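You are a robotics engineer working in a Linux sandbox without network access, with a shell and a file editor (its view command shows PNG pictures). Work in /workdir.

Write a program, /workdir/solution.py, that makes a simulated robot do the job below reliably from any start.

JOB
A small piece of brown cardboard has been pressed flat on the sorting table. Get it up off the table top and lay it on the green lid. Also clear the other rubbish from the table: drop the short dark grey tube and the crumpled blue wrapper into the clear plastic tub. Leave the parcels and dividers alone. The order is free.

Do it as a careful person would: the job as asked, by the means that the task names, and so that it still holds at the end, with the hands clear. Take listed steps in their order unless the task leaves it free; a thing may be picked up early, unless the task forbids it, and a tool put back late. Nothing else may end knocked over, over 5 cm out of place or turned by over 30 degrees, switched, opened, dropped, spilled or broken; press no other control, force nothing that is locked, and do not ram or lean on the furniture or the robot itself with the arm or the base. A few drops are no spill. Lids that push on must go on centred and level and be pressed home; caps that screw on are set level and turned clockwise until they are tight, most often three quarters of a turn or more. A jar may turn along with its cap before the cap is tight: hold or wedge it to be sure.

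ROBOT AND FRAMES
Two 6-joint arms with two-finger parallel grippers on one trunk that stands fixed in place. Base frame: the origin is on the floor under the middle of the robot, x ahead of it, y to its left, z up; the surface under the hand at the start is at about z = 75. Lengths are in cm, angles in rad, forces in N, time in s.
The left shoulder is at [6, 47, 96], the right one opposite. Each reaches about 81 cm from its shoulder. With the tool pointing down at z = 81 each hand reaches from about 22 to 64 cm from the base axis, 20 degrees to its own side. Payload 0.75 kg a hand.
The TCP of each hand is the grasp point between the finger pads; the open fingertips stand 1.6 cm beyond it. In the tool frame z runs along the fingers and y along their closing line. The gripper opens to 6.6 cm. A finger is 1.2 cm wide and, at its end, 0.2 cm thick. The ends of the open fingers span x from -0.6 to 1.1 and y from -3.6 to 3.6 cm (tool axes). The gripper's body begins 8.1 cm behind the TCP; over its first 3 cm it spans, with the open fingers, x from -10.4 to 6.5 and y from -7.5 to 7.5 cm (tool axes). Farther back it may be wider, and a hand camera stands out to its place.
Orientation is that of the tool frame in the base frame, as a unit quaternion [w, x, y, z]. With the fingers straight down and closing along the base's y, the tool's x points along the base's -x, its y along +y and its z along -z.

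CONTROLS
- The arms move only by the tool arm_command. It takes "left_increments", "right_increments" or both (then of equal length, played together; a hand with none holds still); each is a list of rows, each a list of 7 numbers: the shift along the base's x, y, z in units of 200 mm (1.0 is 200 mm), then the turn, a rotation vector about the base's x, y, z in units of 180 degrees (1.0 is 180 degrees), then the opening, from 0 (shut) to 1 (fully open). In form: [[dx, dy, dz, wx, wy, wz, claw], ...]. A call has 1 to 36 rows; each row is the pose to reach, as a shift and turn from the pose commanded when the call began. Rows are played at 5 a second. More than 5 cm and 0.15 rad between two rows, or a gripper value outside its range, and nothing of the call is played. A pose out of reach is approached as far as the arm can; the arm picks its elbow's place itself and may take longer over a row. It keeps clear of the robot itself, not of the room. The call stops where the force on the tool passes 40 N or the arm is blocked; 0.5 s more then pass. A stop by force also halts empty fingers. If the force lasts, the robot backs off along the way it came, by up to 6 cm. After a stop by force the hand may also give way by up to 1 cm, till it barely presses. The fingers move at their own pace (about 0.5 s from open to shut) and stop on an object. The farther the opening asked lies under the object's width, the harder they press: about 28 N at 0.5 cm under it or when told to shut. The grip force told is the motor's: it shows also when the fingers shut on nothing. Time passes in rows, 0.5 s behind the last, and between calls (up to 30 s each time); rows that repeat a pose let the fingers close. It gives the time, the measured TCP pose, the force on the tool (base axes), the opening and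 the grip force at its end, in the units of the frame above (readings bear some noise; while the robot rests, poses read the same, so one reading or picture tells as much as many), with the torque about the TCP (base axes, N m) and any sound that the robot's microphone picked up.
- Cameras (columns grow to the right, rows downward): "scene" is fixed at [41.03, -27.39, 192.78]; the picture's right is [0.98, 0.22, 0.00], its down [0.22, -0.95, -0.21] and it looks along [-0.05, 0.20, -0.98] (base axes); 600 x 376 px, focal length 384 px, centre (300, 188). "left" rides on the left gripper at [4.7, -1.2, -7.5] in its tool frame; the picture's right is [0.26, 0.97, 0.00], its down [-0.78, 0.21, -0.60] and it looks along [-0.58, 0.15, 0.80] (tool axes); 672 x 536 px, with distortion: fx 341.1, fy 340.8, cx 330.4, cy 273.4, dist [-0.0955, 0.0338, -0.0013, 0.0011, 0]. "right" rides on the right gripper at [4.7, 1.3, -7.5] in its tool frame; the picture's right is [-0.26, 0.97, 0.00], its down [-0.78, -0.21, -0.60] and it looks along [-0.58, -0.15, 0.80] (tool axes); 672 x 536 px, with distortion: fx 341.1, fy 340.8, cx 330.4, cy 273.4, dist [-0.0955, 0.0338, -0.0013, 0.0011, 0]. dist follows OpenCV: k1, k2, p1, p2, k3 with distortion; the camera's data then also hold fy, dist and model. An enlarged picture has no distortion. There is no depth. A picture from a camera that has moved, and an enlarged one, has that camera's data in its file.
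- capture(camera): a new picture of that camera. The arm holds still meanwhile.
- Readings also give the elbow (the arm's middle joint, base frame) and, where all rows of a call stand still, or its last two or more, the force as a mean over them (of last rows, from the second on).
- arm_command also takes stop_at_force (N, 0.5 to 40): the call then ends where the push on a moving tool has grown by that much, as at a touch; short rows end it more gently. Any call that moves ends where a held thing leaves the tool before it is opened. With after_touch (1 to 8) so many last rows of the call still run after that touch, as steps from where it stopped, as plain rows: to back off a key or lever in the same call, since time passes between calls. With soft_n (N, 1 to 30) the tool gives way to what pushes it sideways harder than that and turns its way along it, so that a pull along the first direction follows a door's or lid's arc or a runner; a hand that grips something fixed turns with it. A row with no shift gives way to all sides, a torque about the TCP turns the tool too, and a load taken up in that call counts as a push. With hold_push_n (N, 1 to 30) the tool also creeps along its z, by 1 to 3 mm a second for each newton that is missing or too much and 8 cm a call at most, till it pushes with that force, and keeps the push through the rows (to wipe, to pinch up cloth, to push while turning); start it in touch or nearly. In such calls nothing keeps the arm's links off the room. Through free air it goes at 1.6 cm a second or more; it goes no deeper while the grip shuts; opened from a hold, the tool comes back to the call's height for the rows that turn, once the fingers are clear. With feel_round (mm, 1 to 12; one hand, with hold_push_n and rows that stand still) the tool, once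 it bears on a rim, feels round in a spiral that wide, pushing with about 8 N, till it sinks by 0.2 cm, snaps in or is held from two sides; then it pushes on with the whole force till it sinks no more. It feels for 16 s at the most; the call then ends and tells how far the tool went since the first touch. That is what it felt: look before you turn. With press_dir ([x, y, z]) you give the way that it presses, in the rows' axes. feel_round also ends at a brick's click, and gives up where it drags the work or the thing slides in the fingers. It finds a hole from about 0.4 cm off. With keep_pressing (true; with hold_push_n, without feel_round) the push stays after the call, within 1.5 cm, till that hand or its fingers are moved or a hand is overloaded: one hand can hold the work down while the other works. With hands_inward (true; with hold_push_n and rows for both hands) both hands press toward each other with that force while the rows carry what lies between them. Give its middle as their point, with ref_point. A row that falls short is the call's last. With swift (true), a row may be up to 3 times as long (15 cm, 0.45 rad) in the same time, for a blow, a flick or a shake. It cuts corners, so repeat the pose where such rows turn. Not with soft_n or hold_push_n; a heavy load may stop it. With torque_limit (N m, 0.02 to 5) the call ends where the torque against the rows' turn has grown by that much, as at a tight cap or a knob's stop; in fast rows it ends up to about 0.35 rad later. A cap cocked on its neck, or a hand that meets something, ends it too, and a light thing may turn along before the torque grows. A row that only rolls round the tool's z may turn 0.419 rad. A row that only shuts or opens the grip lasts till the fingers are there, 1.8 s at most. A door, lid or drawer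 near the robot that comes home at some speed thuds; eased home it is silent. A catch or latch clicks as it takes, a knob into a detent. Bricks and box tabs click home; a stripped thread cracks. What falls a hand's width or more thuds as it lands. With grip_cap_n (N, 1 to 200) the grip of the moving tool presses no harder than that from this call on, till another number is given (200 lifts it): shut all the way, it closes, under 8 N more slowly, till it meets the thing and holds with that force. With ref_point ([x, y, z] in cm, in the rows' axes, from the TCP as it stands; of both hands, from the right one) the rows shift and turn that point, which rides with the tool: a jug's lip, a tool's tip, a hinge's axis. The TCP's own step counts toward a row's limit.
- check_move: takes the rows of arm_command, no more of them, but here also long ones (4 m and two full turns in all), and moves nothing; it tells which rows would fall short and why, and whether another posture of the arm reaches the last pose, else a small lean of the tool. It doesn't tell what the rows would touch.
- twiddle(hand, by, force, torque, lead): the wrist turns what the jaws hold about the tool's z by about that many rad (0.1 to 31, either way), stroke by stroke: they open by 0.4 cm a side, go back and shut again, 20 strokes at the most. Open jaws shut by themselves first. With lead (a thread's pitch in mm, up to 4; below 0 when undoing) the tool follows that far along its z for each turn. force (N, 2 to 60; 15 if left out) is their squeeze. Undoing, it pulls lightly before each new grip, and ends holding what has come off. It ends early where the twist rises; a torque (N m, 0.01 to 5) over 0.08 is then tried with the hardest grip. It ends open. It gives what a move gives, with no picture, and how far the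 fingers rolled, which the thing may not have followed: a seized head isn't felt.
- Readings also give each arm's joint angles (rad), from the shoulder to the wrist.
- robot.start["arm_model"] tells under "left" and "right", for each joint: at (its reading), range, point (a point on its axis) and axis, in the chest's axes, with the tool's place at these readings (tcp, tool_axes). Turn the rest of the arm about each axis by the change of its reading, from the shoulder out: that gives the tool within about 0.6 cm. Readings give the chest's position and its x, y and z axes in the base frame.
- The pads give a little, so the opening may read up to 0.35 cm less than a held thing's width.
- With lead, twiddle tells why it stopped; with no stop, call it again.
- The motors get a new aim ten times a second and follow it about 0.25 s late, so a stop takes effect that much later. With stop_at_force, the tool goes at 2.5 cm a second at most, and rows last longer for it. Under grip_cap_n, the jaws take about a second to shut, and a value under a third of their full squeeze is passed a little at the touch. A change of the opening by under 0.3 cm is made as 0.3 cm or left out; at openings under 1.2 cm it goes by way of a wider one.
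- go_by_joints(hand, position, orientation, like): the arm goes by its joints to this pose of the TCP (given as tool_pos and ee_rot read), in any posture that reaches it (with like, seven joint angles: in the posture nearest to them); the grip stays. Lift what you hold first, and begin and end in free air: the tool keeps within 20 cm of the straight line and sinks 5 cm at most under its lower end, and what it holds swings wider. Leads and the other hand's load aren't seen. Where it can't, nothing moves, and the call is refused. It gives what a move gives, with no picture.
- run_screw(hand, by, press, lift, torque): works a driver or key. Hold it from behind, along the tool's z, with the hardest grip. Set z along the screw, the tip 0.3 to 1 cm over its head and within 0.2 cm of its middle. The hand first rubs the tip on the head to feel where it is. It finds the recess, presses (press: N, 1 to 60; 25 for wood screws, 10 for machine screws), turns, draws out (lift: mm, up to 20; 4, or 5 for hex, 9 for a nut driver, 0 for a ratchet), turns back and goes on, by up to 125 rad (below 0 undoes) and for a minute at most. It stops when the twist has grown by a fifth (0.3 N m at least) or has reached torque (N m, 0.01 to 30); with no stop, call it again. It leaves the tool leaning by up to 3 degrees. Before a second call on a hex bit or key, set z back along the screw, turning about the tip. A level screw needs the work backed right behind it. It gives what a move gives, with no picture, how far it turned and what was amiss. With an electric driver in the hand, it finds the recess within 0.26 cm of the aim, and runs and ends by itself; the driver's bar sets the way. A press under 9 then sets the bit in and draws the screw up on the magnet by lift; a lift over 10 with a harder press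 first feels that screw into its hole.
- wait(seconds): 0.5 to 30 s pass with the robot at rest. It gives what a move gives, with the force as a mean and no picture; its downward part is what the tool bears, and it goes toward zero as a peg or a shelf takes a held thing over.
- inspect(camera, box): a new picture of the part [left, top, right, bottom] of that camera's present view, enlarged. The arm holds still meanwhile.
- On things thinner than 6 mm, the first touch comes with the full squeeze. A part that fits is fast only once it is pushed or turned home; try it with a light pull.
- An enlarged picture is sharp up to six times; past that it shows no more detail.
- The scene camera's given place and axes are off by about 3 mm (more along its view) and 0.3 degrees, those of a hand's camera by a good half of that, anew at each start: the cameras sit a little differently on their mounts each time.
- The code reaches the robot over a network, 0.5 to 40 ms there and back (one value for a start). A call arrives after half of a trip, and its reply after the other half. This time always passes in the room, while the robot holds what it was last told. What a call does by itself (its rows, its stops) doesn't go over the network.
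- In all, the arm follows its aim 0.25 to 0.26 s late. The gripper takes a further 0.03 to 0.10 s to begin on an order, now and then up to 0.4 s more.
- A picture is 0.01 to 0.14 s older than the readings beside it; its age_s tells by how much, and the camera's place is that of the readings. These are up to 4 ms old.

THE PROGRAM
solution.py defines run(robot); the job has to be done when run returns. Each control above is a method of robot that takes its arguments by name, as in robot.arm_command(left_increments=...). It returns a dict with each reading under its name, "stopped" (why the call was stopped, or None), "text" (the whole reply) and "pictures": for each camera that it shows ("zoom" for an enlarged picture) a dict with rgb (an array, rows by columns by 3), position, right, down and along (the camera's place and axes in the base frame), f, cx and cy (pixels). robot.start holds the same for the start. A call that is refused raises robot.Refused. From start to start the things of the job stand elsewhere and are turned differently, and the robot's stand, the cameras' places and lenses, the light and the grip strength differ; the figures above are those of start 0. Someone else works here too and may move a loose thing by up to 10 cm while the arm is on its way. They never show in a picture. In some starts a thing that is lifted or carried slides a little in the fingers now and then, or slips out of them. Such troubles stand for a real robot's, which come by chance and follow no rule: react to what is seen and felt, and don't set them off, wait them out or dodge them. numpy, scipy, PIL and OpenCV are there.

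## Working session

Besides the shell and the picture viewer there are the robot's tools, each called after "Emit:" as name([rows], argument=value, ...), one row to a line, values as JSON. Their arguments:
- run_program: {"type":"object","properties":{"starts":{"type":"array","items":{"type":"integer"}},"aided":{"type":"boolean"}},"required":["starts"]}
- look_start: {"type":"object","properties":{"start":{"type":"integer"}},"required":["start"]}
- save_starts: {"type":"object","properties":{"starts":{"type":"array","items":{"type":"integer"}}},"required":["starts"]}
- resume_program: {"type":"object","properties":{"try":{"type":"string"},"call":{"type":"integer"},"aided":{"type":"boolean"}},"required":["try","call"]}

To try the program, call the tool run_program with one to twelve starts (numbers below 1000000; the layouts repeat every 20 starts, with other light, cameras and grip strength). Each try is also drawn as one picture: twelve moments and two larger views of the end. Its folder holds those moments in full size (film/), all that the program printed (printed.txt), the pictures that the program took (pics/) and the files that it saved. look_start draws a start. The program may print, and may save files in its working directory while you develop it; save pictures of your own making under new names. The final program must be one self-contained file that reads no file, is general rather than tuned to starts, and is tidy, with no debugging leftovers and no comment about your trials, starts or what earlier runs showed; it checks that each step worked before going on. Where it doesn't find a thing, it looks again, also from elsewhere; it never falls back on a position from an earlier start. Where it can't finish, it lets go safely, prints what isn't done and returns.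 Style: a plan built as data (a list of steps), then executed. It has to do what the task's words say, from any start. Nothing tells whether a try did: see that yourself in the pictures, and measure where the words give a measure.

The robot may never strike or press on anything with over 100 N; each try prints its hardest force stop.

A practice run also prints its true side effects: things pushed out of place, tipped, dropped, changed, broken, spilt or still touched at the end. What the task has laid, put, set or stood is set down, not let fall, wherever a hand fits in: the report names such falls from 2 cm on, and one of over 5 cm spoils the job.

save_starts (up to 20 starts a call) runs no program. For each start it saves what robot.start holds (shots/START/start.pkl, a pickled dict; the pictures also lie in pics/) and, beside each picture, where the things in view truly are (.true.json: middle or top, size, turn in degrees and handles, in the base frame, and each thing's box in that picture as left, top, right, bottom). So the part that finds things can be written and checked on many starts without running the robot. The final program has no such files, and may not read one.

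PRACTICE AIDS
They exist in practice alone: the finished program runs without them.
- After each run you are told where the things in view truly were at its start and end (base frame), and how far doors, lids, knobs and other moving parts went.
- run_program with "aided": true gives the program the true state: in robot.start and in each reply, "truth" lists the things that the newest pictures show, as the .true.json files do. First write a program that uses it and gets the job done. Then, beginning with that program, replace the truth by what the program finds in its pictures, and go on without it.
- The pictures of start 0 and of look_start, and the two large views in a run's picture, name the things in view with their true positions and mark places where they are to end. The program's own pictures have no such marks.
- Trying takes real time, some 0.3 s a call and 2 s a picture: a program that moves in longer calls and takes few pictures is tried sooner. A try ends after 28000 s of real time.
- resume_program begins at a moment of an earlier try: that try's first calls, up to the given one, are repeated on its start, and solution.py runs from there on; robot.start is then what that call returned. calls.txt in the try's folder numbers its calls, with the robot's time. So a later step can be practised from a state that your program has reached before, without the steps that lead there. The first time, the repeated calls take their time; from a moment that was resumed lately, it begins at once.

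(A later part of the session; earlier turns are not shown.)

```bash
    run_length = np.append(0, np.cumsum(np.linalg.norm(np.diff(hull, axis=0), axis=1)))
    marks = np.linspace(0, run_length[-1], 120, endpoint=False)
    points = np.column_stack([np.interp(marks, run_length, column) for column in hull.T])
    normals = np.cross(np.roll(points, -1, 0) - np.roll(points, 1, 0), UP)
    normals /= np.linalg.norm(normals, axis=1, keepdims=True)
    probes = points + np.array([-1, -0.6, -0.3, 0.3, 0.6, 1])[:, None, None] * depth * normals
    blue, _, light = view.sample(probes)
    in_sight = (view.shows(probes) & (light > -0.8)).all(0)
    return (in_sight * np.clip(blue[:3].mean(0) - blue[3:].mean(0), 0, 0.25)).mean()


def find_tub(view, area):
    patch = Patch(view, area, 14, SIZE["tub"][2], 0.4)
    pale = ramp(patch.blue, 0.1, 0.3)
    milky = pale * ramp(patch.green, 0.3, 0.22) * ramp(patch.light, -0.8, -0.55)
    score, rough = patch.best_box("tub", milky, (milky + pale) / 2, 4.0)
    if score < 0.2:
        return None

    def tub_at(guess):
        return Thing("tub", at_height(guess, TUB_RIM), guess[2] / 8)

    def improve(guess, depth):
        simplex = guess + depth * np.vstack([np.zeros(3), np.eye(3)])
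        return minimize(lambda g: -tub_contrast(view, tub_at(g), depth), guess, method="Nelder-Mead",
                        options={"initial_simplex": simplex, "xatol": 0.05, "fatol": 0.002})

    guesses = [np.append(rough.middle[:2], 8 * (rough.yaw + a * DEG)) for a in (0, -30, 30, 90)]
    fit = min((improve(improve(guess, 1.8).x, 0.5) for guess in guesses), key=lambda f: f.fun)
    return tub_at(fit.x) if fit.fun < -0.1 else None


def find_wrapper(view, area):
    length, width, height = SIZE["wrapper"]
    patch = Patch(view, area, length, height / 2, 0.08 if area.reach < 15 else 0.2)
    blue = (patch.blue > 0.7) & (patch.blue - patch.green > 0.53) & (patch.light > -2.0)
    for blob in patch.blobs(blue, 1.2, 2.6):
        if 0.4 < len(blob) * patch.step ** 2 / (length * width) < 1.4:
            middle, yaw = blob.mean(0), long_axis(blob)
            across = heading(yaw + np.pi / 2)
            sides = np.percentile((blob - middle) @ across, [0.5, 99.5])
            return Thing("wrapper", middle + across * sides.mean(), yaw, area.floor)
    return None


def find_tube(view, area):
    length, _, height = SIZE["tube"]
    patch = Patch(view, area, length, height / 2, 0.1 if area.reach < 15 else 0.2)
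    dull = ramp(patch.blue - 0.4 * patch.light, 0.35, 0.6) * ramp(patch.light, -0.25, -0.55)
    grey = dull * ramp(patch.green, 0.38, 0.28) * ramp(patch.blue, 0.95, 0.8)
    score, rough = patch.best_box("tube", grey, 1.5 * dull, 1.4)
    if score < 0.4:
        return None
    blobs = patch.blobs((grey > 0.5) & (rough.outside(patch.points) < 0.5), 0.9, 0.5)
    return rough._replace(middle=blobs[0].mean(0), yaw=long_axis(blobs[0])) if blobs else None


def brownness(blue, green, light):
    """Cardboard is darker and greyer than the wood, whereas shadow is darker and yellower."""
    return (ramp(blue - 0.25 * light, 0.08, 0.2) * ramp(light, -0.2, -0.4)
            * ramp(blue, 0.45, 0.32) * ramp(green, 0.22, 0.12))


def find_cardboard(view, area):
    length, width, height = SIZE["cardboard"]
    top = area.floor + height
    patch = Patch(view, area, length, height, 0.15 if area.reach < 15 else 0.25)
    brown = brownness(patch.blue, patch.green, patch.light)
    score, rough = patch.best_box("cardboard", brown, brown, 1.6)
    if score < 0.35:
        return None

    # The two straight sides give the heading and the middle line.
    step = 0.04
    across, along = np.arange(-4.2, 4.2, step), np.linspace(-2.6, 2.6, 40)[:, None]
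    fitting = np.abs(across - across[:, None] - width) < 0.45
    best, card = -np.inf, rough
    for yaw in rough.yaw + np.arange(-90, 90, 1.5) * DEG:
        guess = rough._replace(yaw=yaw)
        blue, green, light = view.sample(guess.points(along, across, top))
        tone = (blue - 0.5 * light) * ramp(blue, 0.5, 0.35) * ramp(green, 0.25, 0.15)
        edge = np.tanh(np.gradient(cv2.GaussianBlur(tone, (0, 0), 2), step, axis=1)).mean(0)
        pairs = np.where(fitting, np.maximum(edge[:, None], 0) * np.maximum(-edge, 0), -1)
        if pairs.max() > best:
            sides = across[list(np.unravel_index(pairs.argmax(), pairs.shape))]
            best, card = pairs.max(), guess._replace(middle=guess.points(0.0, sides.mean(), top))
    if best < 0.03:
        return None

    # The torn ends give the point of balance along that line.
    along = np.arange(-5, 5.01, 0.1)
    face = brownness(*view.sample(card.points(along, np.linspace(-2.2, 2.2, 30)[:, None], top)))
    shift = np.average(along, weights=(face > 0.5).sum(0) + 1e-6)
    return card._replace(middle=card.points(np.clip(shift, -0.6, 0.6), 0.0, top))


FINDERS = {"cardboard": find_cardboard, "tube": find_tube, "wrapper": find_wrapper,
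           "lid": find_lid, "tub": find_tub}
E
cat > src/c_arm.py <<'E'


# ------------------------------------------------------------------ moving

class Arm:
    """One arm. `aim` is its commanded pose, and `skew` how the hand truly leans from its readings."""

    def __init__(self, robot, side):
        self.robot, self.side = robot, side
        self.sign = 1 if side == "left" else -1
        model = robot.start["arm_model"][side]
        chain = np.array([*np.array(model["point"])[[1, 3, 5]], model["tcp"]])
        self.shoulder = chain[0] + robot.start["chest position"]
        self.links = np.linalg.norm(np.diff(chain, axis=0), axis=1)
        self.wood = wood_shades(robot.start["pictures"][side])
        self.reply = robot.start
        self.skew = np.eye(3)
        self.aim = self.pose
        self.opening = FULL_OPENING

    @property
    def pose(self):
        w, x, y, z = self.reply[self.side + "_ee_rot"]
        return Pose(np.array(self.reply[self.side + "_tool_pos"], float),
                    self.skew @ Rotation.from_quat([x, y, z, w]).as_matrix())

    @property
    def width(self):
        return self.reply[self.side + "_grip_width"]

    @property
    def upthrust(self):
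        return self.reply[self.side + "_contact_force"][2]

    def set_skew(self, skew):
        self.aim = Pose(self.aim.place, skew @ self.skew.T @ self.aim.axes)
        self.skew = skew

    def view(self):
        picture = dict(self.robot.capture(camera=self.side)["pictures"][self.side])
        pose = self.pose
        picture["position"] = pose.place + self.skew @ (picture["position"] - pose.place)
        for axis in ("right", "down", "along"):
            picture[axis] = self.skew @ picture[axis]
        fingers = (finger_points(self.width, side) for side in (1, -1))
        return View(picture, self.wood, [pose.to_base(f[f[:, 2] > -4]) for f in fingers])

    def polar(self, pose):
        """A pose as bearing, distance and height from the shoulder, yaw from that bearing, and lean."""
        swing = bearing(pose.place - self.shoulder)
        lean = np.cross(-UP, pose.axes[:, 2])
        lean /= np.sinc(np.arccos(np.clip(-pose.axes[2, 2], -1, 1)) / np.pi)
        yaw = wrap(bearing(-turn(-lean) @ pose.axes[:, 0]) - swing)
        return np.array([swing, apart(pose.place, self.shoulder), pose.place[2], yaw, *lean])

    def path(self, start, end, shares):
        """Poses on an arc about the shoulder, so that no joint has to pass its stop."""
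        first, last = self.polar(start), self.polar(end)
        return [Pose(at_height(self.shoulder + distance * heading(swing), z),
                     turn(lean) @ turn(UP * (swing + yaw)) @ TOOL_DOWN)
                for swing, distance, z, yaw, *lean in first + np.outer(shares, last - first)]

    def strain(self, pose):
        """How awkward a pose is for the joints; infinite where it is out of easy reach."""
        upper, fore, hand = self.links
        wrist = pose.place - hand * pose.axes[:, 2] - self.shoulder
        span = np.linalg.norm(wrist)
        if np.hypot(*wrist[:2]) < 16 or span > 0.95 * (upper + fore):
            return np.inf
        slope = (np.arcsin(wrist[2] / span)
                 - np.arccos((span ** 2 + fore ** 2 - upper ** 2) / (2 * span * fore)))
        forearm = np.cos(slope) * heading(bearing(wrist)) + np.sin(slope) * UP
        bend = np.arccos(np.clip(forearm @ pose.axes[:, 2], -1, 1))
        if not 0.2 < bend < 2.05:
            return np.inf
        hinge = np.cross(forearm, pose.axes[:, 2]) / np.sin(bend)
        twist, roll = np.arccos(np.clip(
            [hinge @ heading(bearing(wrist) + np.pi / 2), hinge @ pose.axes[:, 1]], -1, 1))
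        if twist > 1.2 or max(roll, abs(self.polar(pose)[3])) > 2.75:
            return np.inf
        return 0.1 * roll + 0.2 * twist + 0.1 * max(0, span - 0.9 * (upper + fore))

    def play(self, poses, **options):
        claw = min(1.0, self.opening / FULL_OPENING)
        for first in range(0, len(poses), 36):
            part = poses[first:first + 36]
            rows = [np.r_[(pose.place - self.aim.place) / 20,
                          turn_between(self.aim.axes, pose.axes) / np.pi, claw].tolist()
                    for pose in part]
            self.reply = self.robot.arm_command(**{self.side + "_increments": rows}, **options)
            self.aim = part[-1]
            if self.reply["stopped"]:
                self.aim = self.pose
                raise Setback(self.reply["stopped"])

    def move(self, pose, pace=3.0, **options):
        """Go to a pose at `pace` cm a row on average, starting and ending gently."""
        samples = self.path(self.aim, pose, np.linspace(0, 1, 11))
        rows = max(max(np.linalg.norm(b.place - a.place) / pace,
                       np.linalg.norm(turn_between(a.axes, b.axes)) / 0.09)
                   for a, b in zip(samples, samples[1:]))
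        time = np.linspace(0, 1, int(10 * rows) + 2)[1:]
        self.play(self.path(self.aim, pose, time * time * (3 - 2 * time)), **options)

    def nudge(self, goal, sink=None):
        """Take up part of the way by which the soft joints trail `goal`; or sink by a set step."""
        pose = self.pose
        shift = 0.6 * np.clip(goal.place - pose.place, -2, 2)
        if sink is not None:
            shift[2] = -sink
        twist = turn(0.5 * turn_between(pose.axes, goal.axes))
        self.move(Pose(self.aim.place + shift, twist @ self.aim.axes))

    def settle(self, goal, within, pace=3.0):
        self.move(goal, pace)
        for _ in range(6):
            if np.linalg.norm(goal.place - self.pose.place) < within:
                return
            self.nudge(goal)
        if np.linalg.norm(goal.place - self.pose.place) > within + 1:
            raise Setback("the hand does not get to its place")

    def feel_down(self, goal, beyond, step=0.25):
        """Sink over `goal` till the hand bears lightly on something, or is `beyond` below it."""
        friction = max(self.upthrust, 5.0)
        for _ in range(int((self.pose.place[2] - goal.place[2] + beyond + 2.5) / step)):
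            before = self.pose.place[2]
            if before < goal.place[2] - beyond:
                return False
            self.nudge(goal, sink=step)
            sunk = before - self.pose.place[2]
            if self.upthrust > friction + (4 if sunk < 0.4 * step else 9):
                self.move(self.aim.shifted(UP * min(0.3, (self.upthrust - friction) / 40)))
                return True
            if sunk > 0.8 * step:
                friction = max(friction, min(self.upthrust, friction + 1.5))
        return True

    def open(self, opening):
        self.opening = opening
        self.play([self.aim] * 3)

    def shut(self, force):
        self.opening = 0.0
        self.play([self.aim] * 6, grip_cap_n=force)
        for _ in range(4):
            before = self.width
            self.play([self.aim] * 2)
            if before - self.width < 0.05:
                return

    def rise(self, z):
        if self.aim.place[2] < z:
            self.move(Pose(at_height(self.aim.place, z), self.aim.axes), 2.0)

    def park(self):
        """Go up and out to the side, clear of the table and of the scene camera's view."""
        self.set_skew(np.eye(3))
        rest = Pose(np.array([24.0, 62.0 * self.sign, 106.0]), turn(UP * 0.7 * self.sign) @ TOOL_DOWN)
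        if apart(self.aim.place, rest.place) > 2:
            self.rise(TUB_RIM + 10)
            self.move(rest)
E
cat > src/d_plan.py <<'E'


# ------------------------------------------------------- choosing the poses

class Grasp(namedtuple("Grasp", "yaw pitch roll shift opening width")):
    """A way to take a thing: the hand's angles and its shift along the thing, relative to it."""

    def pose(self, thing):
        """The pose with the thing between the fingers and their lowest tip on its floor."""
        axes = (turn(UP * (thing.yaw + self.yaw)) @ turn([self.roll, 0, 0])
                @ turn([0, self.pitch, 0]) @ TOOL_DOWN)
        middle = thing.points(self.shift, 0.0, thing.floor + SIZE[thing.name][2] / 2)
        lift = 0.6 * abs(axes[2, 0]) + (self.opening / 2 + 0.2) * abs(axes[2, 1])
        depth = (thing.floor + lift - middle[2]) / axes[2, 2]
        return Pose(middle + depth * axes[:, 2] - axes @ FINGERTIPS, axes)


def grasp_options(name):
    """The ways to take a thing, each with a cost for how far it departs from the plain one."""
    length, width, _ = SIZE[name]

    def both_ways(*degrees):
        return [0.0] + [sign * angle * DEG for angle in degrees for sign in (1, -1)]

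    if name == "cardboard":
        ways = product([0.0], both_ways(10), [0.0], [0.0], [FULL_OPENING], [width])
    elif name == "wrapper":
        ways = product([0.0], both_ways(15, 30, 45), both_ways(10, 20), [0.0], [FULL_OPENING], [width])
    else:
        ways = [*product(both_ways(20), both_ways(15, 30, 45), both_ways(12), (0.0, -1.3, 1.3),
                         [width + 2], [width]),
                *product([np.pi / 2], both_ways(15, 30, 45), [0.0], [0.0], [FULL_OPENING], [length])]
    return [(Grasp(yaw + flip, pitch, roll, shift, opening, held),
             1.5 * abs(yaw) + abs(pitch) + 2 * abs(roll) + 0.3 * abs(shift))
            for yaw, pitch, roll, shift, opening, held in ways for flip in (0.0, np.pi)]


def room(points, obstacles):
    """The least room between points and obstacles, beyond the berth that each is given."""
    berth = {"tub": 1.0, "stand": 1.2}
    return min(other.clearance(points) - berth.get(other.name, 0.3) for other in obstacles)


def choose_grasp(arm, thing, obstacles):
    """The best grasp for this arm and its cost, which is infinite if the hand has no room."""
    best, least = None, np.inf
    for grasp, cost in sorted(grasp_options(thing.name), key=lambda option: option[1]):
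        if cost >= least:
            break
        pose = grasp.pose(thing)
        spare = room(pose.to_base(gripper_points(grasp.opening)), obstacles)
        cost += max(arm.strain(pose), arm.strain(pose.shifted(15 * UP))) + max(0, 1.5 - spare)
        if spare > 0 and cost < least:
            best, least = grasp, cost
    return best, least


def room_in_tub(tub, points):
    """The least distance of points from the tub's sloping wall and its rim."""
    above = points[:, 2] - TUB_RIM
    out = tub.outside(points)
    aside = np.maximum(np.maximum(out, -out - 0.4 + 0.11 * np.minimum(above, 0)), 0)
    return np.hypot(aside, np.maximum(above, 0)).min()


def choose_drop(arm, tub, load, opening):
    """The lowest easy pose from which the load (points in the tool frame) falls well inside the tub."""
    swing = bearing(tub.middle - arm.shoulder)
    gripper = gripper_points(opening)
    best, least = None, np.inf
    for lean, yaw in product(np.arange(0, 66, 8) * DEG, np.arange(-150, 151, 15) * DEG):
        axes = turn(lean * heading(swing - np.pi / 2)) @ turn(UP * (swing + yaw)) @ TOOL_DOWN
        if abs(axes[2, 1]) > np.sin(22 * DEG):
            continue
        for nearer, height in product((0, 1, 2, 3.5), (-4, -2, 0, 1.5, 3, 5, 7)):
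            cost = 0.6 * lean + 0.15 * nearer + 0.08 * height
            if cost >= least:
                continue
            middle = at_height(tub.middle - nearer * heading(swing), TUB_RIM + height)
            pose = Pose(middle - axes @ load.mean(0), axes)
            cost += max(arm.strain(pose), arm.strain(pose.shifted(UP * (7 - height))))
            if cost >= least:
                continue
            inside = -tub.outside(pose.to_base(load)).max() - 0.4
            spare = room_in_tub(tub, pose.to_base(gripper))
            cost += 0.7 * max(0, 2.6 - inside) + 0.7 * max(0, 2.4 - spare)
            if inside > 0.3 and spare > 1.5 and cost < least:
                best, least = pose, cost
    return best, least


def choose_lay(arm, lid, start, obstacles):
    """A pose well inside the lid, level with `start`, that the hand can get to from there."""
    gripper = gripper_points(FULL_OPENING)
    options = []
    for along, across, yaw in product(range(-10, 11, 2), range(-6, 7, 2), range(-120, 121, 30)):
        pose = Pose(lid.points(along, across, start.place[2]), turn(UP * yaw * DEG) @ start.axes)
        options.append((0.04 * np.hypot(along, across) + 0.3 * abs(yaw) * DEG + arm.strain(pose), pose))
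    needed = min(0.5, room(start.to_base(gripper), obstacles) - 0.3)
    for cost, pose in sorted(options, key=lambda option: option[0]):
        way = arm.path(start, pose, np.linspace(0.1, 1, 12)) + [pose.shifted(-2 * UP)]
        if cost < np.inf and all(room(p.to_base(gripper), obstacles) > needed for p in way):
            return pose
    raise Setback("there is no clear way to the lid")


def choose_clear_spot(arm, thing, obstacles, edges):
    """The nearest place on the table with room all round for the hand."""
    berth = {"stand": 10.5, "tub": 14.0}
    spots = [thing.middle + distance * heading(angle * DEG)
             for distance in range(3, 25) for angle in range(0, 360, 15)]
    for spot in spots:
        if (inside_edges(edges, spot) > 5.5 and 22 < apart(spot, arm.shoulder) < 52
                and all(other.outside(spot) > berth.get(other.name, 6.0) for other in obstacles)):
            return spot
    raise Setback("there is no clear place to slide it to")


def choose_press(arm, spot, goal, obstacles):
    """A pose with the shut fingertips on a spot, from which they can be drawn to `goal`."""
    gripper = gripper_points(0.0)
    best, least = None, np.inf
    for lean, toward, yaw in product((0, 12, 24, 36), range(0, 360, 45), range(0, 360, 30)):
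        axes = turn(lean * DEG * heading(toward * DEG)) @ turn(UP * yaw * DEG) @ TOOL_DOWN
        pose = Pose(spot - axes @ FINGERTIPS, axes)
        ends = (pose, pose.shifted(goal - spot))
        cost = lean * DEG + max(arm.strain(end) for end in ends)
        if cost < least:
            spare = min(room(end.to_base(gripper), obstacles) for end in ends)
            cost += max(0, 1.5 - spare)
            if spare > 0 and cost < least:
                best, least = pose, cost
    if best is None:
        raise Setback("no fingertip can get at it")
    return best
E
cat > src/e_job.py <<'E'


# --------------------------------------------------------------- the steps

class Job:
    """What is known about the table, and the steps that can be taken on it."""

    def __init__(self, robot):
        self.robot = robot
        self.arms = [Arm(robot, "left"), Arm(robot, "right")]
        self.wood = wood_shades(robot.start["pictures"]["scene"])
        self.scene = View(robot.start["pictures"]["scene"], self.wood)
        self.edges = find_table_edges(self.scene)
        self.things = {}
        self.arm = self.grasp = None
        self.load = None           # points on the held thing, in the tool frame
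        self.offset = np.zeros(3)  # from where the scene camera sees a place to where the hand finds it

    def obstacles(self, *but):
        return [ROBOT_STAND] + [self.for_hand(name) for name in self.things if name not in but]

    def for_hand(self, name):
        return self.things[name]._replace(middle=self.things[name].middle + self.offset)

    def find(self, name, view, middle, reach):
        lid = self.things.get("lid")
        on_lid = name in GRIP_FORCE and reach < 15 and lid and lid.outside(middle) < 0
        return FINDERS[name](view, Area(middle, reach, self.edges, LID_TOP if on_lid else TABLE))

    def zoom(self, middle, reach):
        """An enlarged scene picture that shows `reach` all round a point."""
        size, distance = self.scene.size, np.linalg.norm(middle - self.scene.eye)
        half = size / 2 * np.clip(2 * reach * self.scene.picture["f"] / distance / size[1], 1 / 6, 0.9)
        centre = np.clip(self.scene.project(middle), half, size - half)
        box = [int(value) for value in (*(centre - half), *(centre + half))]
        return View(self.robot.inspect(camera="scene", box=box)["pictures"]["zoom"], self.wood)

    def look_closely(self, name, middle, reach=4.0):
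        return self.find(name, self.zoom(middle, reach + 3 + 0.7 * SIZE[name][0]), middle, reach)

    def sightings(self, name, place):
        """Look for a thing in the whole scene, then part by part, then with each hand's camera."""
        if name in self.things:
            yield self.look_closely(name, self.things[name].middle)
        if place in self.things and name != place:
            yield self.look_closely(name, at_height(self.things[place].middle, TABLE), 10.0)
        for x, y in product((32, 58), (-36, -12, 12, 34)):
            rough = self.look_closely(name, np.array([x, y, TABLE]), 19.0)
            yield rough and self.look_closely(name, rough.middle)
        for arm in self.arms:
            for x, y in ((30, 30), (30, 5), (45, 18)):
                arm.move(Pose(np.array([x, y * arm.sign, 102.0]), TOOL_DOWN))
                yield self.find(name, arm.view(), arm.pose.place + (8, 0, 0), 24.0)
            arm.park()

    def locate(self, name, place):
        seen = next(filter(None, self.sightings(name, place)), None)
        self.things.pop(name, None)
        if seen is None:
            raise Setback(f"the {name} is nowhere to be seen")
        self.things[name] = seen

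    def arrived(self, name, place):
        depth = 4.5 if place == "lid" else 1.0
        return self.things[place].outside(self.things[name].middle) < -depth

    def check_hold(self):
        if not 0.55 * self.grasp.width < self.arm.width < self.grasp.opening - 0.15:
            raise Setback(f"it is not between the fingers, which read {self.arm.width} cm")

    def sight(self, thing, reach):
        """The thing as the hand's camera shows it, with its heading kept on the same side."""
        seen = FINDERS[thing.name](self.arm.view(), Area(thing.middle, reach, self.edges[:0], thing.floor))
        if seen is None or apart(seen.middle, thing.middle) > reach - 1:
            raise Setback("it is not where it was seen")
        return seen._replace(yaw=thing.yaw + wrap(seen.yaw - thing.yaw, np.pi))

    def has_moved(self, place):
        """Look again at the lid or the tub, and note where it is if someone has moved it."""
        before = self.things[place]
        seen = self.look_closely(place, before.middle, 12.0)
        if seen and (apart(seen.middle, before.middle) > 1.5 or abs(wrap(seen.yaw - before.yaw, np.pi)) > 0.3):
            self.things[place] = seen
        return self.things[place] is not before

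    def survey(self, name, place):
        """With the arms out of the way, see where everything is."""
        for arm in self.arms:
            arm.park()
        self.scene = View(self.robot.capture(camera="scene")["pictures"]["scene"], self.wood)
        self.edges = find_table_edges(self.scene)
        self.offset = np.zeros(3)
        seen = (self.find(other, self.scene, WORK_MIDDLE, WORK_REACH) for other in FINDERS)
        self.things = {thing.name: thing for thing in seen if thing}
        self.locate(place, place)
        self.locate(name, place)

    def make_room(self, name, place):
        """Where the fingers cannot stand on both sides of a flat thing, slide it into the clear."""
        thing, lid = self.things[name], self.things[place]
        arm = self.arm = min(self.arms, key=lambda a: apart(a.shoulder, lid.middle))
        propped = thing.floor == TABLE and lid.outside(thing.outline(TABLE)).min() < -0.5
        footholds = thing.points(0.0, np.array([-0.5, 0.5]) * FULL_OPENING, TABLE)
        if (not propped and inside_edges(self.edges, footholds).min() > 0.3
                and choose_grasp(arm, thing, self.obstacles(name))[1] < 1.4):
            return
        way = choose_clear_spot(arm, thing, self.obstacles(name), self.edges) - thing.middle
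        lead = 1.2 * way / np.linalg.norm(way)
        press = choose_press(arm, thing.middle + lead, thing.middle + lead + way, self.obstacles(name, place))
        arm.opening = FULL_OPENING
        arm.move(press.shifted(18 * UP))
        arm.settle(press.shifted(4 * UP), 0.4)
        press = press.shifted(self.sight(thing, 3.5).middle - thing.middle)
        arm.shut(GRIP_FORCE[name])
        arm.settle(press.shifted(2.2 * UP), 0.4)
        if not arm.feel_down(press, 1.0):
            raise Setback("the fingertips do not meet it")
        arm.move(arm.aim.shifted(way), 0.3, hold_push_n=3, press_dir=[0, 0, -1])
        arm.aim = arm.pose
        self.survey(name, place)
        if apart(self.things[name].middle, thing.middle + way) > 2.5:
            raise Setback("it has not slid into the clear")

    def line_up(self, name, place):
        """Come down over the thing, looking at it from three heights to centre and level the hand."""
        thing = self.things[name]
        options = []
        for arm in self.arms:
            grasp, cost = choose_grasp(arm, thing, self.obstacles(name))
            stretch = apart(arm.shoulder, self.things[place].middle)
            if grasp and stretch < (70 if place == "lid" else 78):
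                options.append((cost + 0.1 * max(0, stretch - 62), arm, grasp))
        if not options:
            raise Setback("no hand has room to take it")
        _, arm, grasp = min(options, key=lambda option: option[0])
        self.arm, self.grasp = arm, grasp
        arm.opening = FULL_OPENING
        arm.move(grasp.pose(thing).shifted(19 * UP))

        lowest = SIZE[name][2] + 1.5
        heights, middles = [], []
        for height in (17, (17 + lowest) / 2, lowest):
            arm.settle(grasp.pose(thing).shifted(height * UP), 0.5)
            thing = self.sight(thing, 3.0 if middles else 5.5)
            heights.append(arm.pose.place[2] - thing.middle[2])
            middles.append(thing.middle)
            if arm.opening != grasp.opening:
                arm.open(grasp.opening)

        # A hand that leans from its readings sees the thing drift in step with its height.
        drift, middle = np.polyfit(heights, middles, 1)
        if np.abs(middles - middle - np.outer(heights, drift)).max() > 0.3 or np.linalg.norm(drift) > 0.17:
            raise Setback("it shifted while the hand came down")
        arm.set_skew(turn(np.cross(UP, drift)))
        self.offset = np.clip(at_height(middle - self.things[name].middle, 0), -1.5, 1.5)
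        self.things[name] = thing._replace(middle=middle - self.offset)

    def straddle(self, name, place):
        """Lower the open fingers on either side of the thing."""
        arm, grasp, thing = self.arm, self.grasp, self.for_hand(name)
        height = SIZE[name][2]
        for _ in range(3):
            arm.settle(grasp.pose(thing).shifted((height + 1.0) * UP), 0.25, 1.0)
            thing = self.sight(thing, 2.5)
            goal = grasp.pose(thing)
            if name == "wrapper":
                arm.feel_down(goal, -0.8, 0.35)
                if arm.pose.place[2] - goal.place[2] < 1.5:
                    break
            elif arm.feel_down(goal, 1.2) and arm.pose.place[2] - goal.place[2] < 1.1:
                if name == "tube":
                    break
                thing = self.sight(thing, 2.5)
                along, across, _ = arm.pose.to_tool(thing.middle) - FINGERTIPS
                if abs(across) < 0.45 and abs(along) < 0.9:
                    break
        else:
            raise Setback("the fingers do not come down beside it")
        self.things[name] = thing._replace(middle=thing.middle - self.offset)

    def take(self, name, place):
        """Close gently on the thing and lift it just clear of the table and the lid."""
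        arm, thing = self.arm, self.for_hand(name)
        pose = self.grasp.pose(thing)
        arm.shut(GRIP_FORCE[name])
        for _ in range(2):
            if name != "wrapper" and arm.width > self.grasp.width + 0.4:
                arm.move(arm.aim.shifted(0.25 * UP))
                arm.shut(GRIP_FORCE[name])
        self.check_hold()
        length, width, height = SIZE[name]
        if name == "wrapper":
            body = [thing.outline(thing.floor + share * height, (scale * length, scale * width))
                    for share, scale in ((0.1, 0.7), (0.5, 1.0), (0.9, 0.7))]
            body.append(thing.points(np.array([-0.63, 0.63]) * length, 0.0, thing.floor + height / 2))
        else:
            body = [thing.outline(thing.floor), thing.outline(thing.floor + height)]
        self.load = pose.to_tool(np.vstack(body))
        lifted = at_height(pose.place, arm.pose.place[2] + LID_TOP + 1.5 - thing.floor)
        arm.settle(Pose(lifted, pose.axes), 0.7, 0.6)
        self.check_hold()

    def carry_to_lid(self, name, place):
        """Carry the thing level and low to the middle of the lid."""
        arm = self.arm
        level = Pose(arm.pose.place, self.grasp.pose(self.for_hand(name)).axes)
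        self.has_moved(place)
        for _ in range(3):
            level = choose_lay(arm, self.for_hand(place), level, self.obstacles(name, place))
            arm.settle(level.shifted(0.3 * UP), 0.8, 1.5)
            self.check_hold()
            if not self.has_moved(place):
                return
        raise Setback("the lid does not stay in its place")

    def lay_down(self, name, place):
        """Lower the thing till it rests on the lid, and only then let go."""
        arm = self.arm
        goal = Pose(at_height(arm.pose.place, LID_TOP + FINGERTIPS[2]), arm.pose.axes)
        if not arm.feel_down(goal, 1.3):
            raise Setback("the lid is not under the hand")
        self.let_go()

    def carry_to_tub(self, name, place):
        """Carry the thing low toward the tub, then up and over its rim."""
        arm = self.arm
        hand = np.vstack([gripper_points(self.grasp.opening), self.load])
        for _ in range(3):
            tub = self.for_hand(place)
            self.drop, _ = choose_drop(arm, tub, self.load, self.grasp.opening)
            if self.drop is None:
                raise Setback("the tub is out of reach")
            start = low = arm.aim
            for distance in range(2, 30, 2):
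                ahead = start.shifted(distance * heading(bearing(tub.middle - start.place)))
                spare = room(ahead.to_base(hand), self.obstacles(name, place))
                if tub.clearance(ahead.to_base(hand)) < 5 or spare < 0.3 or arm.strain(ahead.shifted(12 * UP)) > 1:
                    break
                low = ahead
            arm.move(low, 2.0)
            way = arm.path(low, self.drop, np.linspace(0, 1, 8))
            z = TUB_RIM + 2.5 - min((hand @ pose.axes[2]).min() for pose in way)
            arm.rise(z)
            self.check_hold()
            if self.has_moved(place):
                continue
            arm.settle(Pose(at_height(self.drop.place, max(z, self.drop.place[2])), self.drop.axes), 0.5, 2.0)
            self.check_hold()
            if not self.has_moved(place):
                return
        raise Setback("the tub does not stay in its place")

    def drop_in(self, name, place):
        """Lower the thing into the tub's mouth and let go."""
        arm = self.arm
        arm.move(arm.aim.shifted(self.drop.place - arm.pose.place), 1.0)
        if np.linalg.norm(self.drop.place - arm.pose.place) > 2.0:
            raise Setback("the hand does not get into the tub's mouth")
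        self.let_go()

    def let_go(self):
        self.arm.open(self.grasp.opening)
        self.load = None
        self.arm.move(self.arm.aim.shifted(3 * UP), 0.8)

    def confirm(self, name, place):
        self.survey(name, place)
        if not self.arrived(name, place):
            raise Setback(f"it has not ended up at the {place}")

    def recover(self):
        """Set down whatever is still held, open the hand and take it up out of the way."""
        arm = self.arm
        if arm is None:
            return
        if self.load is not None and arm.width > 0.55 * self.grasp.width:
            pose = arm.pose
            arm.feel_down(pose.shifted(UP * (TABLE - pose.to_base(self.load)[:, 2].min())), 0.5, 0.35)
        self.load = None
        if arm.opening == 0 and arm.width > 0.5:
            arm.open(min(FULL_OPENING, arm.width + 1.5))
        arm.park()


# ---------------------------------------------------------------- the plan

Step = namedtuple("Step", "action thing place")


def build_plan():
    pick = [Job.line_up, Job.straddle, Job.take]
    into_tub = [Job.survey, *pick, Job.carry_to_tub, Job.drop_in, Job.confirm]
    onto_lid = [Job.survey, Job.make_room, *pick, Job.carry_to_lid, Job.lay_down, Job.confirm]
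    errands = [("tube", "tub", into_tub), ("wrapper", "tub", into_tub), ("cardboard", "lid", onto_lid)]
    return [Step(action, thing, place) for thing, place, actions in errands for action in actions]


def execute(job, plan):
    """Take the steps in turn. After a setback that thing's steps begin anew. Returns what is not done."""
    setbacks = {step.thing: 0 for step in plan}
    undone = {}
    pending = list(plan)
    while pending:
        action, thing, place = pending.pop(0)
        others = [step for step in pending if step.thing != thing]
        try:
            action(job, thing, place)
            if action is Job.survey and job.arrived(thing, place):
                pending = others
        except (Setback, job.robot.Refused) as trouble:
            print(f"{thing}, {action.__name__}: {trouble}")
            for _ in range(3):
                try:
                    job.recover()
                    break
                except (Setback, job.robot.Refused) as hitch:
                    print(f"{thing}, recover: {hitch}")
            setbacks[thing] += 1
            if setbacks[thing] < ATTEMPTS:
                pending = [step for step in plan if step.thing == thing] + others
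            else:
                pending, undone[thing] = others, place
    return undone


def run(robot):
    undone = execute(Job(robot), build_plan())
    for thing, place in undone.items():
        print(f"Not done: the {thing} could not be brought to the {place}.")
    if not undone:
        print("Done: the tube and the wrapper are in the tub, and the cardboard lies on the lid.")
E
cat > src/z_debug.py <<'E'


# ---- development tracing only
_run = run
def run(robot):
    import time, traceback
    np.set_printoptions(precision=2, suppress=True, linewidth=200)
    log = open('trace.txt', 'w'); n = [0]
    def P(*a): print(*a, file=log, flush=True)
    class R:
        start = robot.start; Refused = robot.Refused
        def __getattr__(s, k):
            def f(**kw):
                n[0] += 1
                r = getattr(robot, k)(**kw)
                if k == 'arm_command':
                    h = 'left' if 'left_increments' in kw else 'right'
                    P('   ', n[0], r['clock'], h[0], len(kw[h+'_increments']), r[h+'_tool_pos'], 'F', r[h+'_contact_force'], 'g', r[h+'_grip_width'], r[h+'_grasp_force'], r['stopped'] or '', *[l for l in r['text'].split('\n') if 'sound' in l or 'short' in l or 'heard' in l])
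                else:
                    P('   ', n[0], k, kw, [(t['name'][:9], t['centre'], t['yaw'], t['tilt']) for t in r.get('truth') or [] if t['name'][:2] in ('ca','sp','cr')])
                return r
            return f
    def trace(cls, name):
        g = getattr(cls, name)
        def f(s, *a, **k):
            P(name, *[x for x in a if isinstance(x, str)])
            try: r = g(s, *a, **k)
            except Setback as e: P('SETBACK', e); raise
            if name == 'line_up': P('  grasp', s.arm.side, np.array(s.grasp), 'skew', np.degrees(Rotation.from_matrix(s.arm.skew).as_rotvec()), 'offset', s.offset)
            if name == 'carry_to_tub': P('  drop', s.drop.place, s.arm.polar(s.drop))
            if r is not None: P(' ', name, '->', r)
            return r
        f.__name__ = name; setattr(cls, name, f)
    for k in 'survey make_room line_up straddle take carry_to_lid lay_down carry_to_tub drop_in confirm recover has_moved'.split(): trace(Job, k)
    trace(Arm, 'feel_down')
    for k, g in list(FINDERS.items()):
        def f(v, a, g=g, k=k):
            r = g(v, a); P('      find', k, a.reach, r and (r.middle, round(np.degrees(r.yaw), 1))); return r
        FINDERS[k] = f
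    t = time.process_time(); _run(R()); P('cpu', time.process_time() - t)
E
cat > mk.sh <<'E'
cd /workdir; cat src/[a-e]_*.py > vis.py; if [ "$1" = final ]; then cp vis.py solution.py; else cat vis.py src/z_debug.py > solution.py; fi
E
sh mk.sh; cat > t_plan.py <<'E'
import time
from dev import *
from t_vis import N
import vis as V
np.set_printoptions(precision=2,suppress=True,linewidth=220)
for i in range(20):
    class R: start=globals()['start'](i)
    j=V.Job(R); T=truth(i)
    j.things={n:V.Thing(n,np.array(T[m]['centre']),np.radians(T[m]['yaw']+(5 if n in('cardboard','wrapper') else 90))) for n,m in N.items()}
    o=[]; t0=time.time()
    for n in('tube','wrapper','cardboard'):
        arm=j.arms[n=='cardboard']; th=j.things[n]
        g,c=V.choose_grasp(arm,th,j.obstacles(n)); s=f'{np.degrees(g[:3]).round().astype(int) if g else None} {c:.2f}'
        if g and n!='cardboard':
            l,w,h=V.SIZE[n]
            body=[th.outline(75),th.outline(75+h)] if n=='tube' else [th.outline(75+a*h,(b*l,b*w)) for a,b in((.1,.7),(.5,1),(.9,.7))]+[th.points(np.array([-.63,.63])*l,0.,75+h/2)]
            load=g.pose(th).to_tool(np.vstack(body))
            p,c=V.choose_drop(arm,j.things['tub'],load,g.opening)
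            if p: q=arm.polar(p); s+=f' z{q[2]:.0f} yaw{np.degrees(q[3]):.0f} lean{np.degrees(np.linalg.norm(q[4:])):.0f} in{-j.things["tub"].outside(p.to_base(load)).max()-.4:.1f} c{c:.1f}'
            else: s+=' NODROP'
        o.append(s); del j.things[n]
    print(i,' | '.join(o),'edge %.1f'%(30-V.inside_edges(j.edges,np.array([30,-10,0.]))),'%.1fs'%(time.time()-t0))
E
python3 t_plan.py
```

```text
0 [180   0   0] 0.21 z88 yaw-15 lean32 in2.6 c0.4 | [180   0   0] 0.13 z92 yaw30 lean32 in2.5 c0.8 | [180   0   0] 0.04 edge 24.6 0.5s
1 [180   0   0] 0.18 z84 yaw-75 lean16 in2.7 c0.2 | [180   0 -20] 0.82 z91 yaw15 lean24 in2.7 c0.5 | [180  10   0] 0.37 edge 15.8 0.5s
2 [0 0 0] 0.12 z88 yaw0 lean24 in2.6 c0.3 | [180   0   0] 0.00 z90 yaw-15 lean48 in2.3 c1.0 | [0 0 0] 0.02 edge 20.4 0.6s
3 [0 0 0] 0.12 z90 yaw0 lean40 in4.1 c0.6 | [180  15   0] 0.29 z92 yaw0 lean48 in2.5 c1.0 | [180   0   0] 0.05 edge 20.6 0.4s
4 [180   0   0] 0.37 z86 yaw0 lean16 in2.6 c0.0 | [180   0   0] 0.04 z92 yaw90 lean16 in2.7 c0.7 | [0 0 0] 0.02 edge 20.6 0.6s
5 [0 0 0] 0.10 z88 yaw-15 lean32 in2.6 c0.4 | [  0 -15   0] 0.33 z92 yaw-150 lean32 in2.6 c1.0 | [0 0 0] 0.06 edge 25.4 0.5s
6 [0 0 0] 0.13 z90 yaw0 lean48 in3.9 c0.8 | [0 0 0] 0.03 z92 yaw15 lean56 in2.7 c1.0 | [0 0 0] 0.00 edge 21.5 0.3s
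7 [0 0 0] 0.13 z90 yaw0 lean40 in2.8 c0.5 | [0 0 0] 0.10 z90 yaw15 lean48 in2.4 c0.9 | [0 0 0] 0.15 edge 20.5 0.4s
8 [0 0 0] 0.13 z84 yaw-45 lean8 in2.7 c0.0 | [0 0 0] 0.08 z92 yaw45 lean16 in2.7 c0.6 | [0 0 0] 0.45 edge -7.1 0.6s
9 [0 0 0] 0.13 z91 yaw0 lean56 in3.2 c1.0 | [0 0 0] 0.00 z90 yaw0 lean56 in1.6 c1.9 | [180  10   0] 0.22 edge 21.0 0.2s
10 [0 0 0] 0.10 z90 yaw0 lean40 in3.6 c0.5 | [180   0   0] 0.01 z92 yaw15 lean40 in2.6 c0.9 | [0 0 0] 0.15 edge 25.4 0.3s
11 [  0   0 -12] 0.55 z87 yaw30 lean24 in2.5 c0.2 | [0 0 0] 0.25 z92 yaw-45 lean24 in2.8 c0.7 | [180   0   0] 0.80 edge 20.6 0.6s
12 [0 0 0] 0.12 z90 yaw0 lean48 in3.0 c0.6 | [0 0 0] 0.05 z90 yaw-15 lean48 in2.4 c0.9 | None inf edge -1.6 0.3s
13 [0 0 0] 0.13 z86 yaw30 lean24 in2.5 c0.2 | [180  15   0] 0.59 z90 yaw-15 lean32 in2.4 c0.7 | None inf edge 15.0 0.5s
14 [0 0 0] 0.12 z90 yaw0 lean48 in4.5 c0.6 | [180   0   0] 0.10 z90 yaw0 lean48 in2.6 c0.9 | [0 0 0] 0.08 edge 21.4 0.3s
15 [  0 -30   0] 1.25 z85 yaw91 lean16 in2.7 c0.2 | [0 0 0] 0.34 z92 yaw0 lean24 in2.6 c0.7 | [0 0 0] 0.06 edge -1.5 0.6s
16 [0 0 0] 0.13 z88 yaw0 lean32 in2.6 c0.3 | [  0 -15   0] 0.49 z92 yaw120 lean24 in2.7 c0.9 | [180   0   0] 0.14 edge 9.6 0.5s
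17 [0 0 0] 0.13 z88 yaw-30 lean32 in2.6 c0.5 | [180   0   0] 0.02 z92 yaw30 lean40 in2.6 c0.9 | [0 0 0] 0.13 edge -2.3 0.4s
18 [0 0 0] 0.14 z86 yaw-30 lean16 in2.6 c0.1 | [180 -15 -20] 1.16 z91 yaw60 lean16 in2.7 c0.5 | [180  10   0] 0.51 edge -12.5 0.5s
19 [180  15   0] 0.51 z84 yaw-75 lean16 in2.6 c0.1 | [0 0 0] 0.05 z92 yaw15 lean24 in2.7 c0.7 | [0 0 0] 0.11 edge 27.8 0.5s
```

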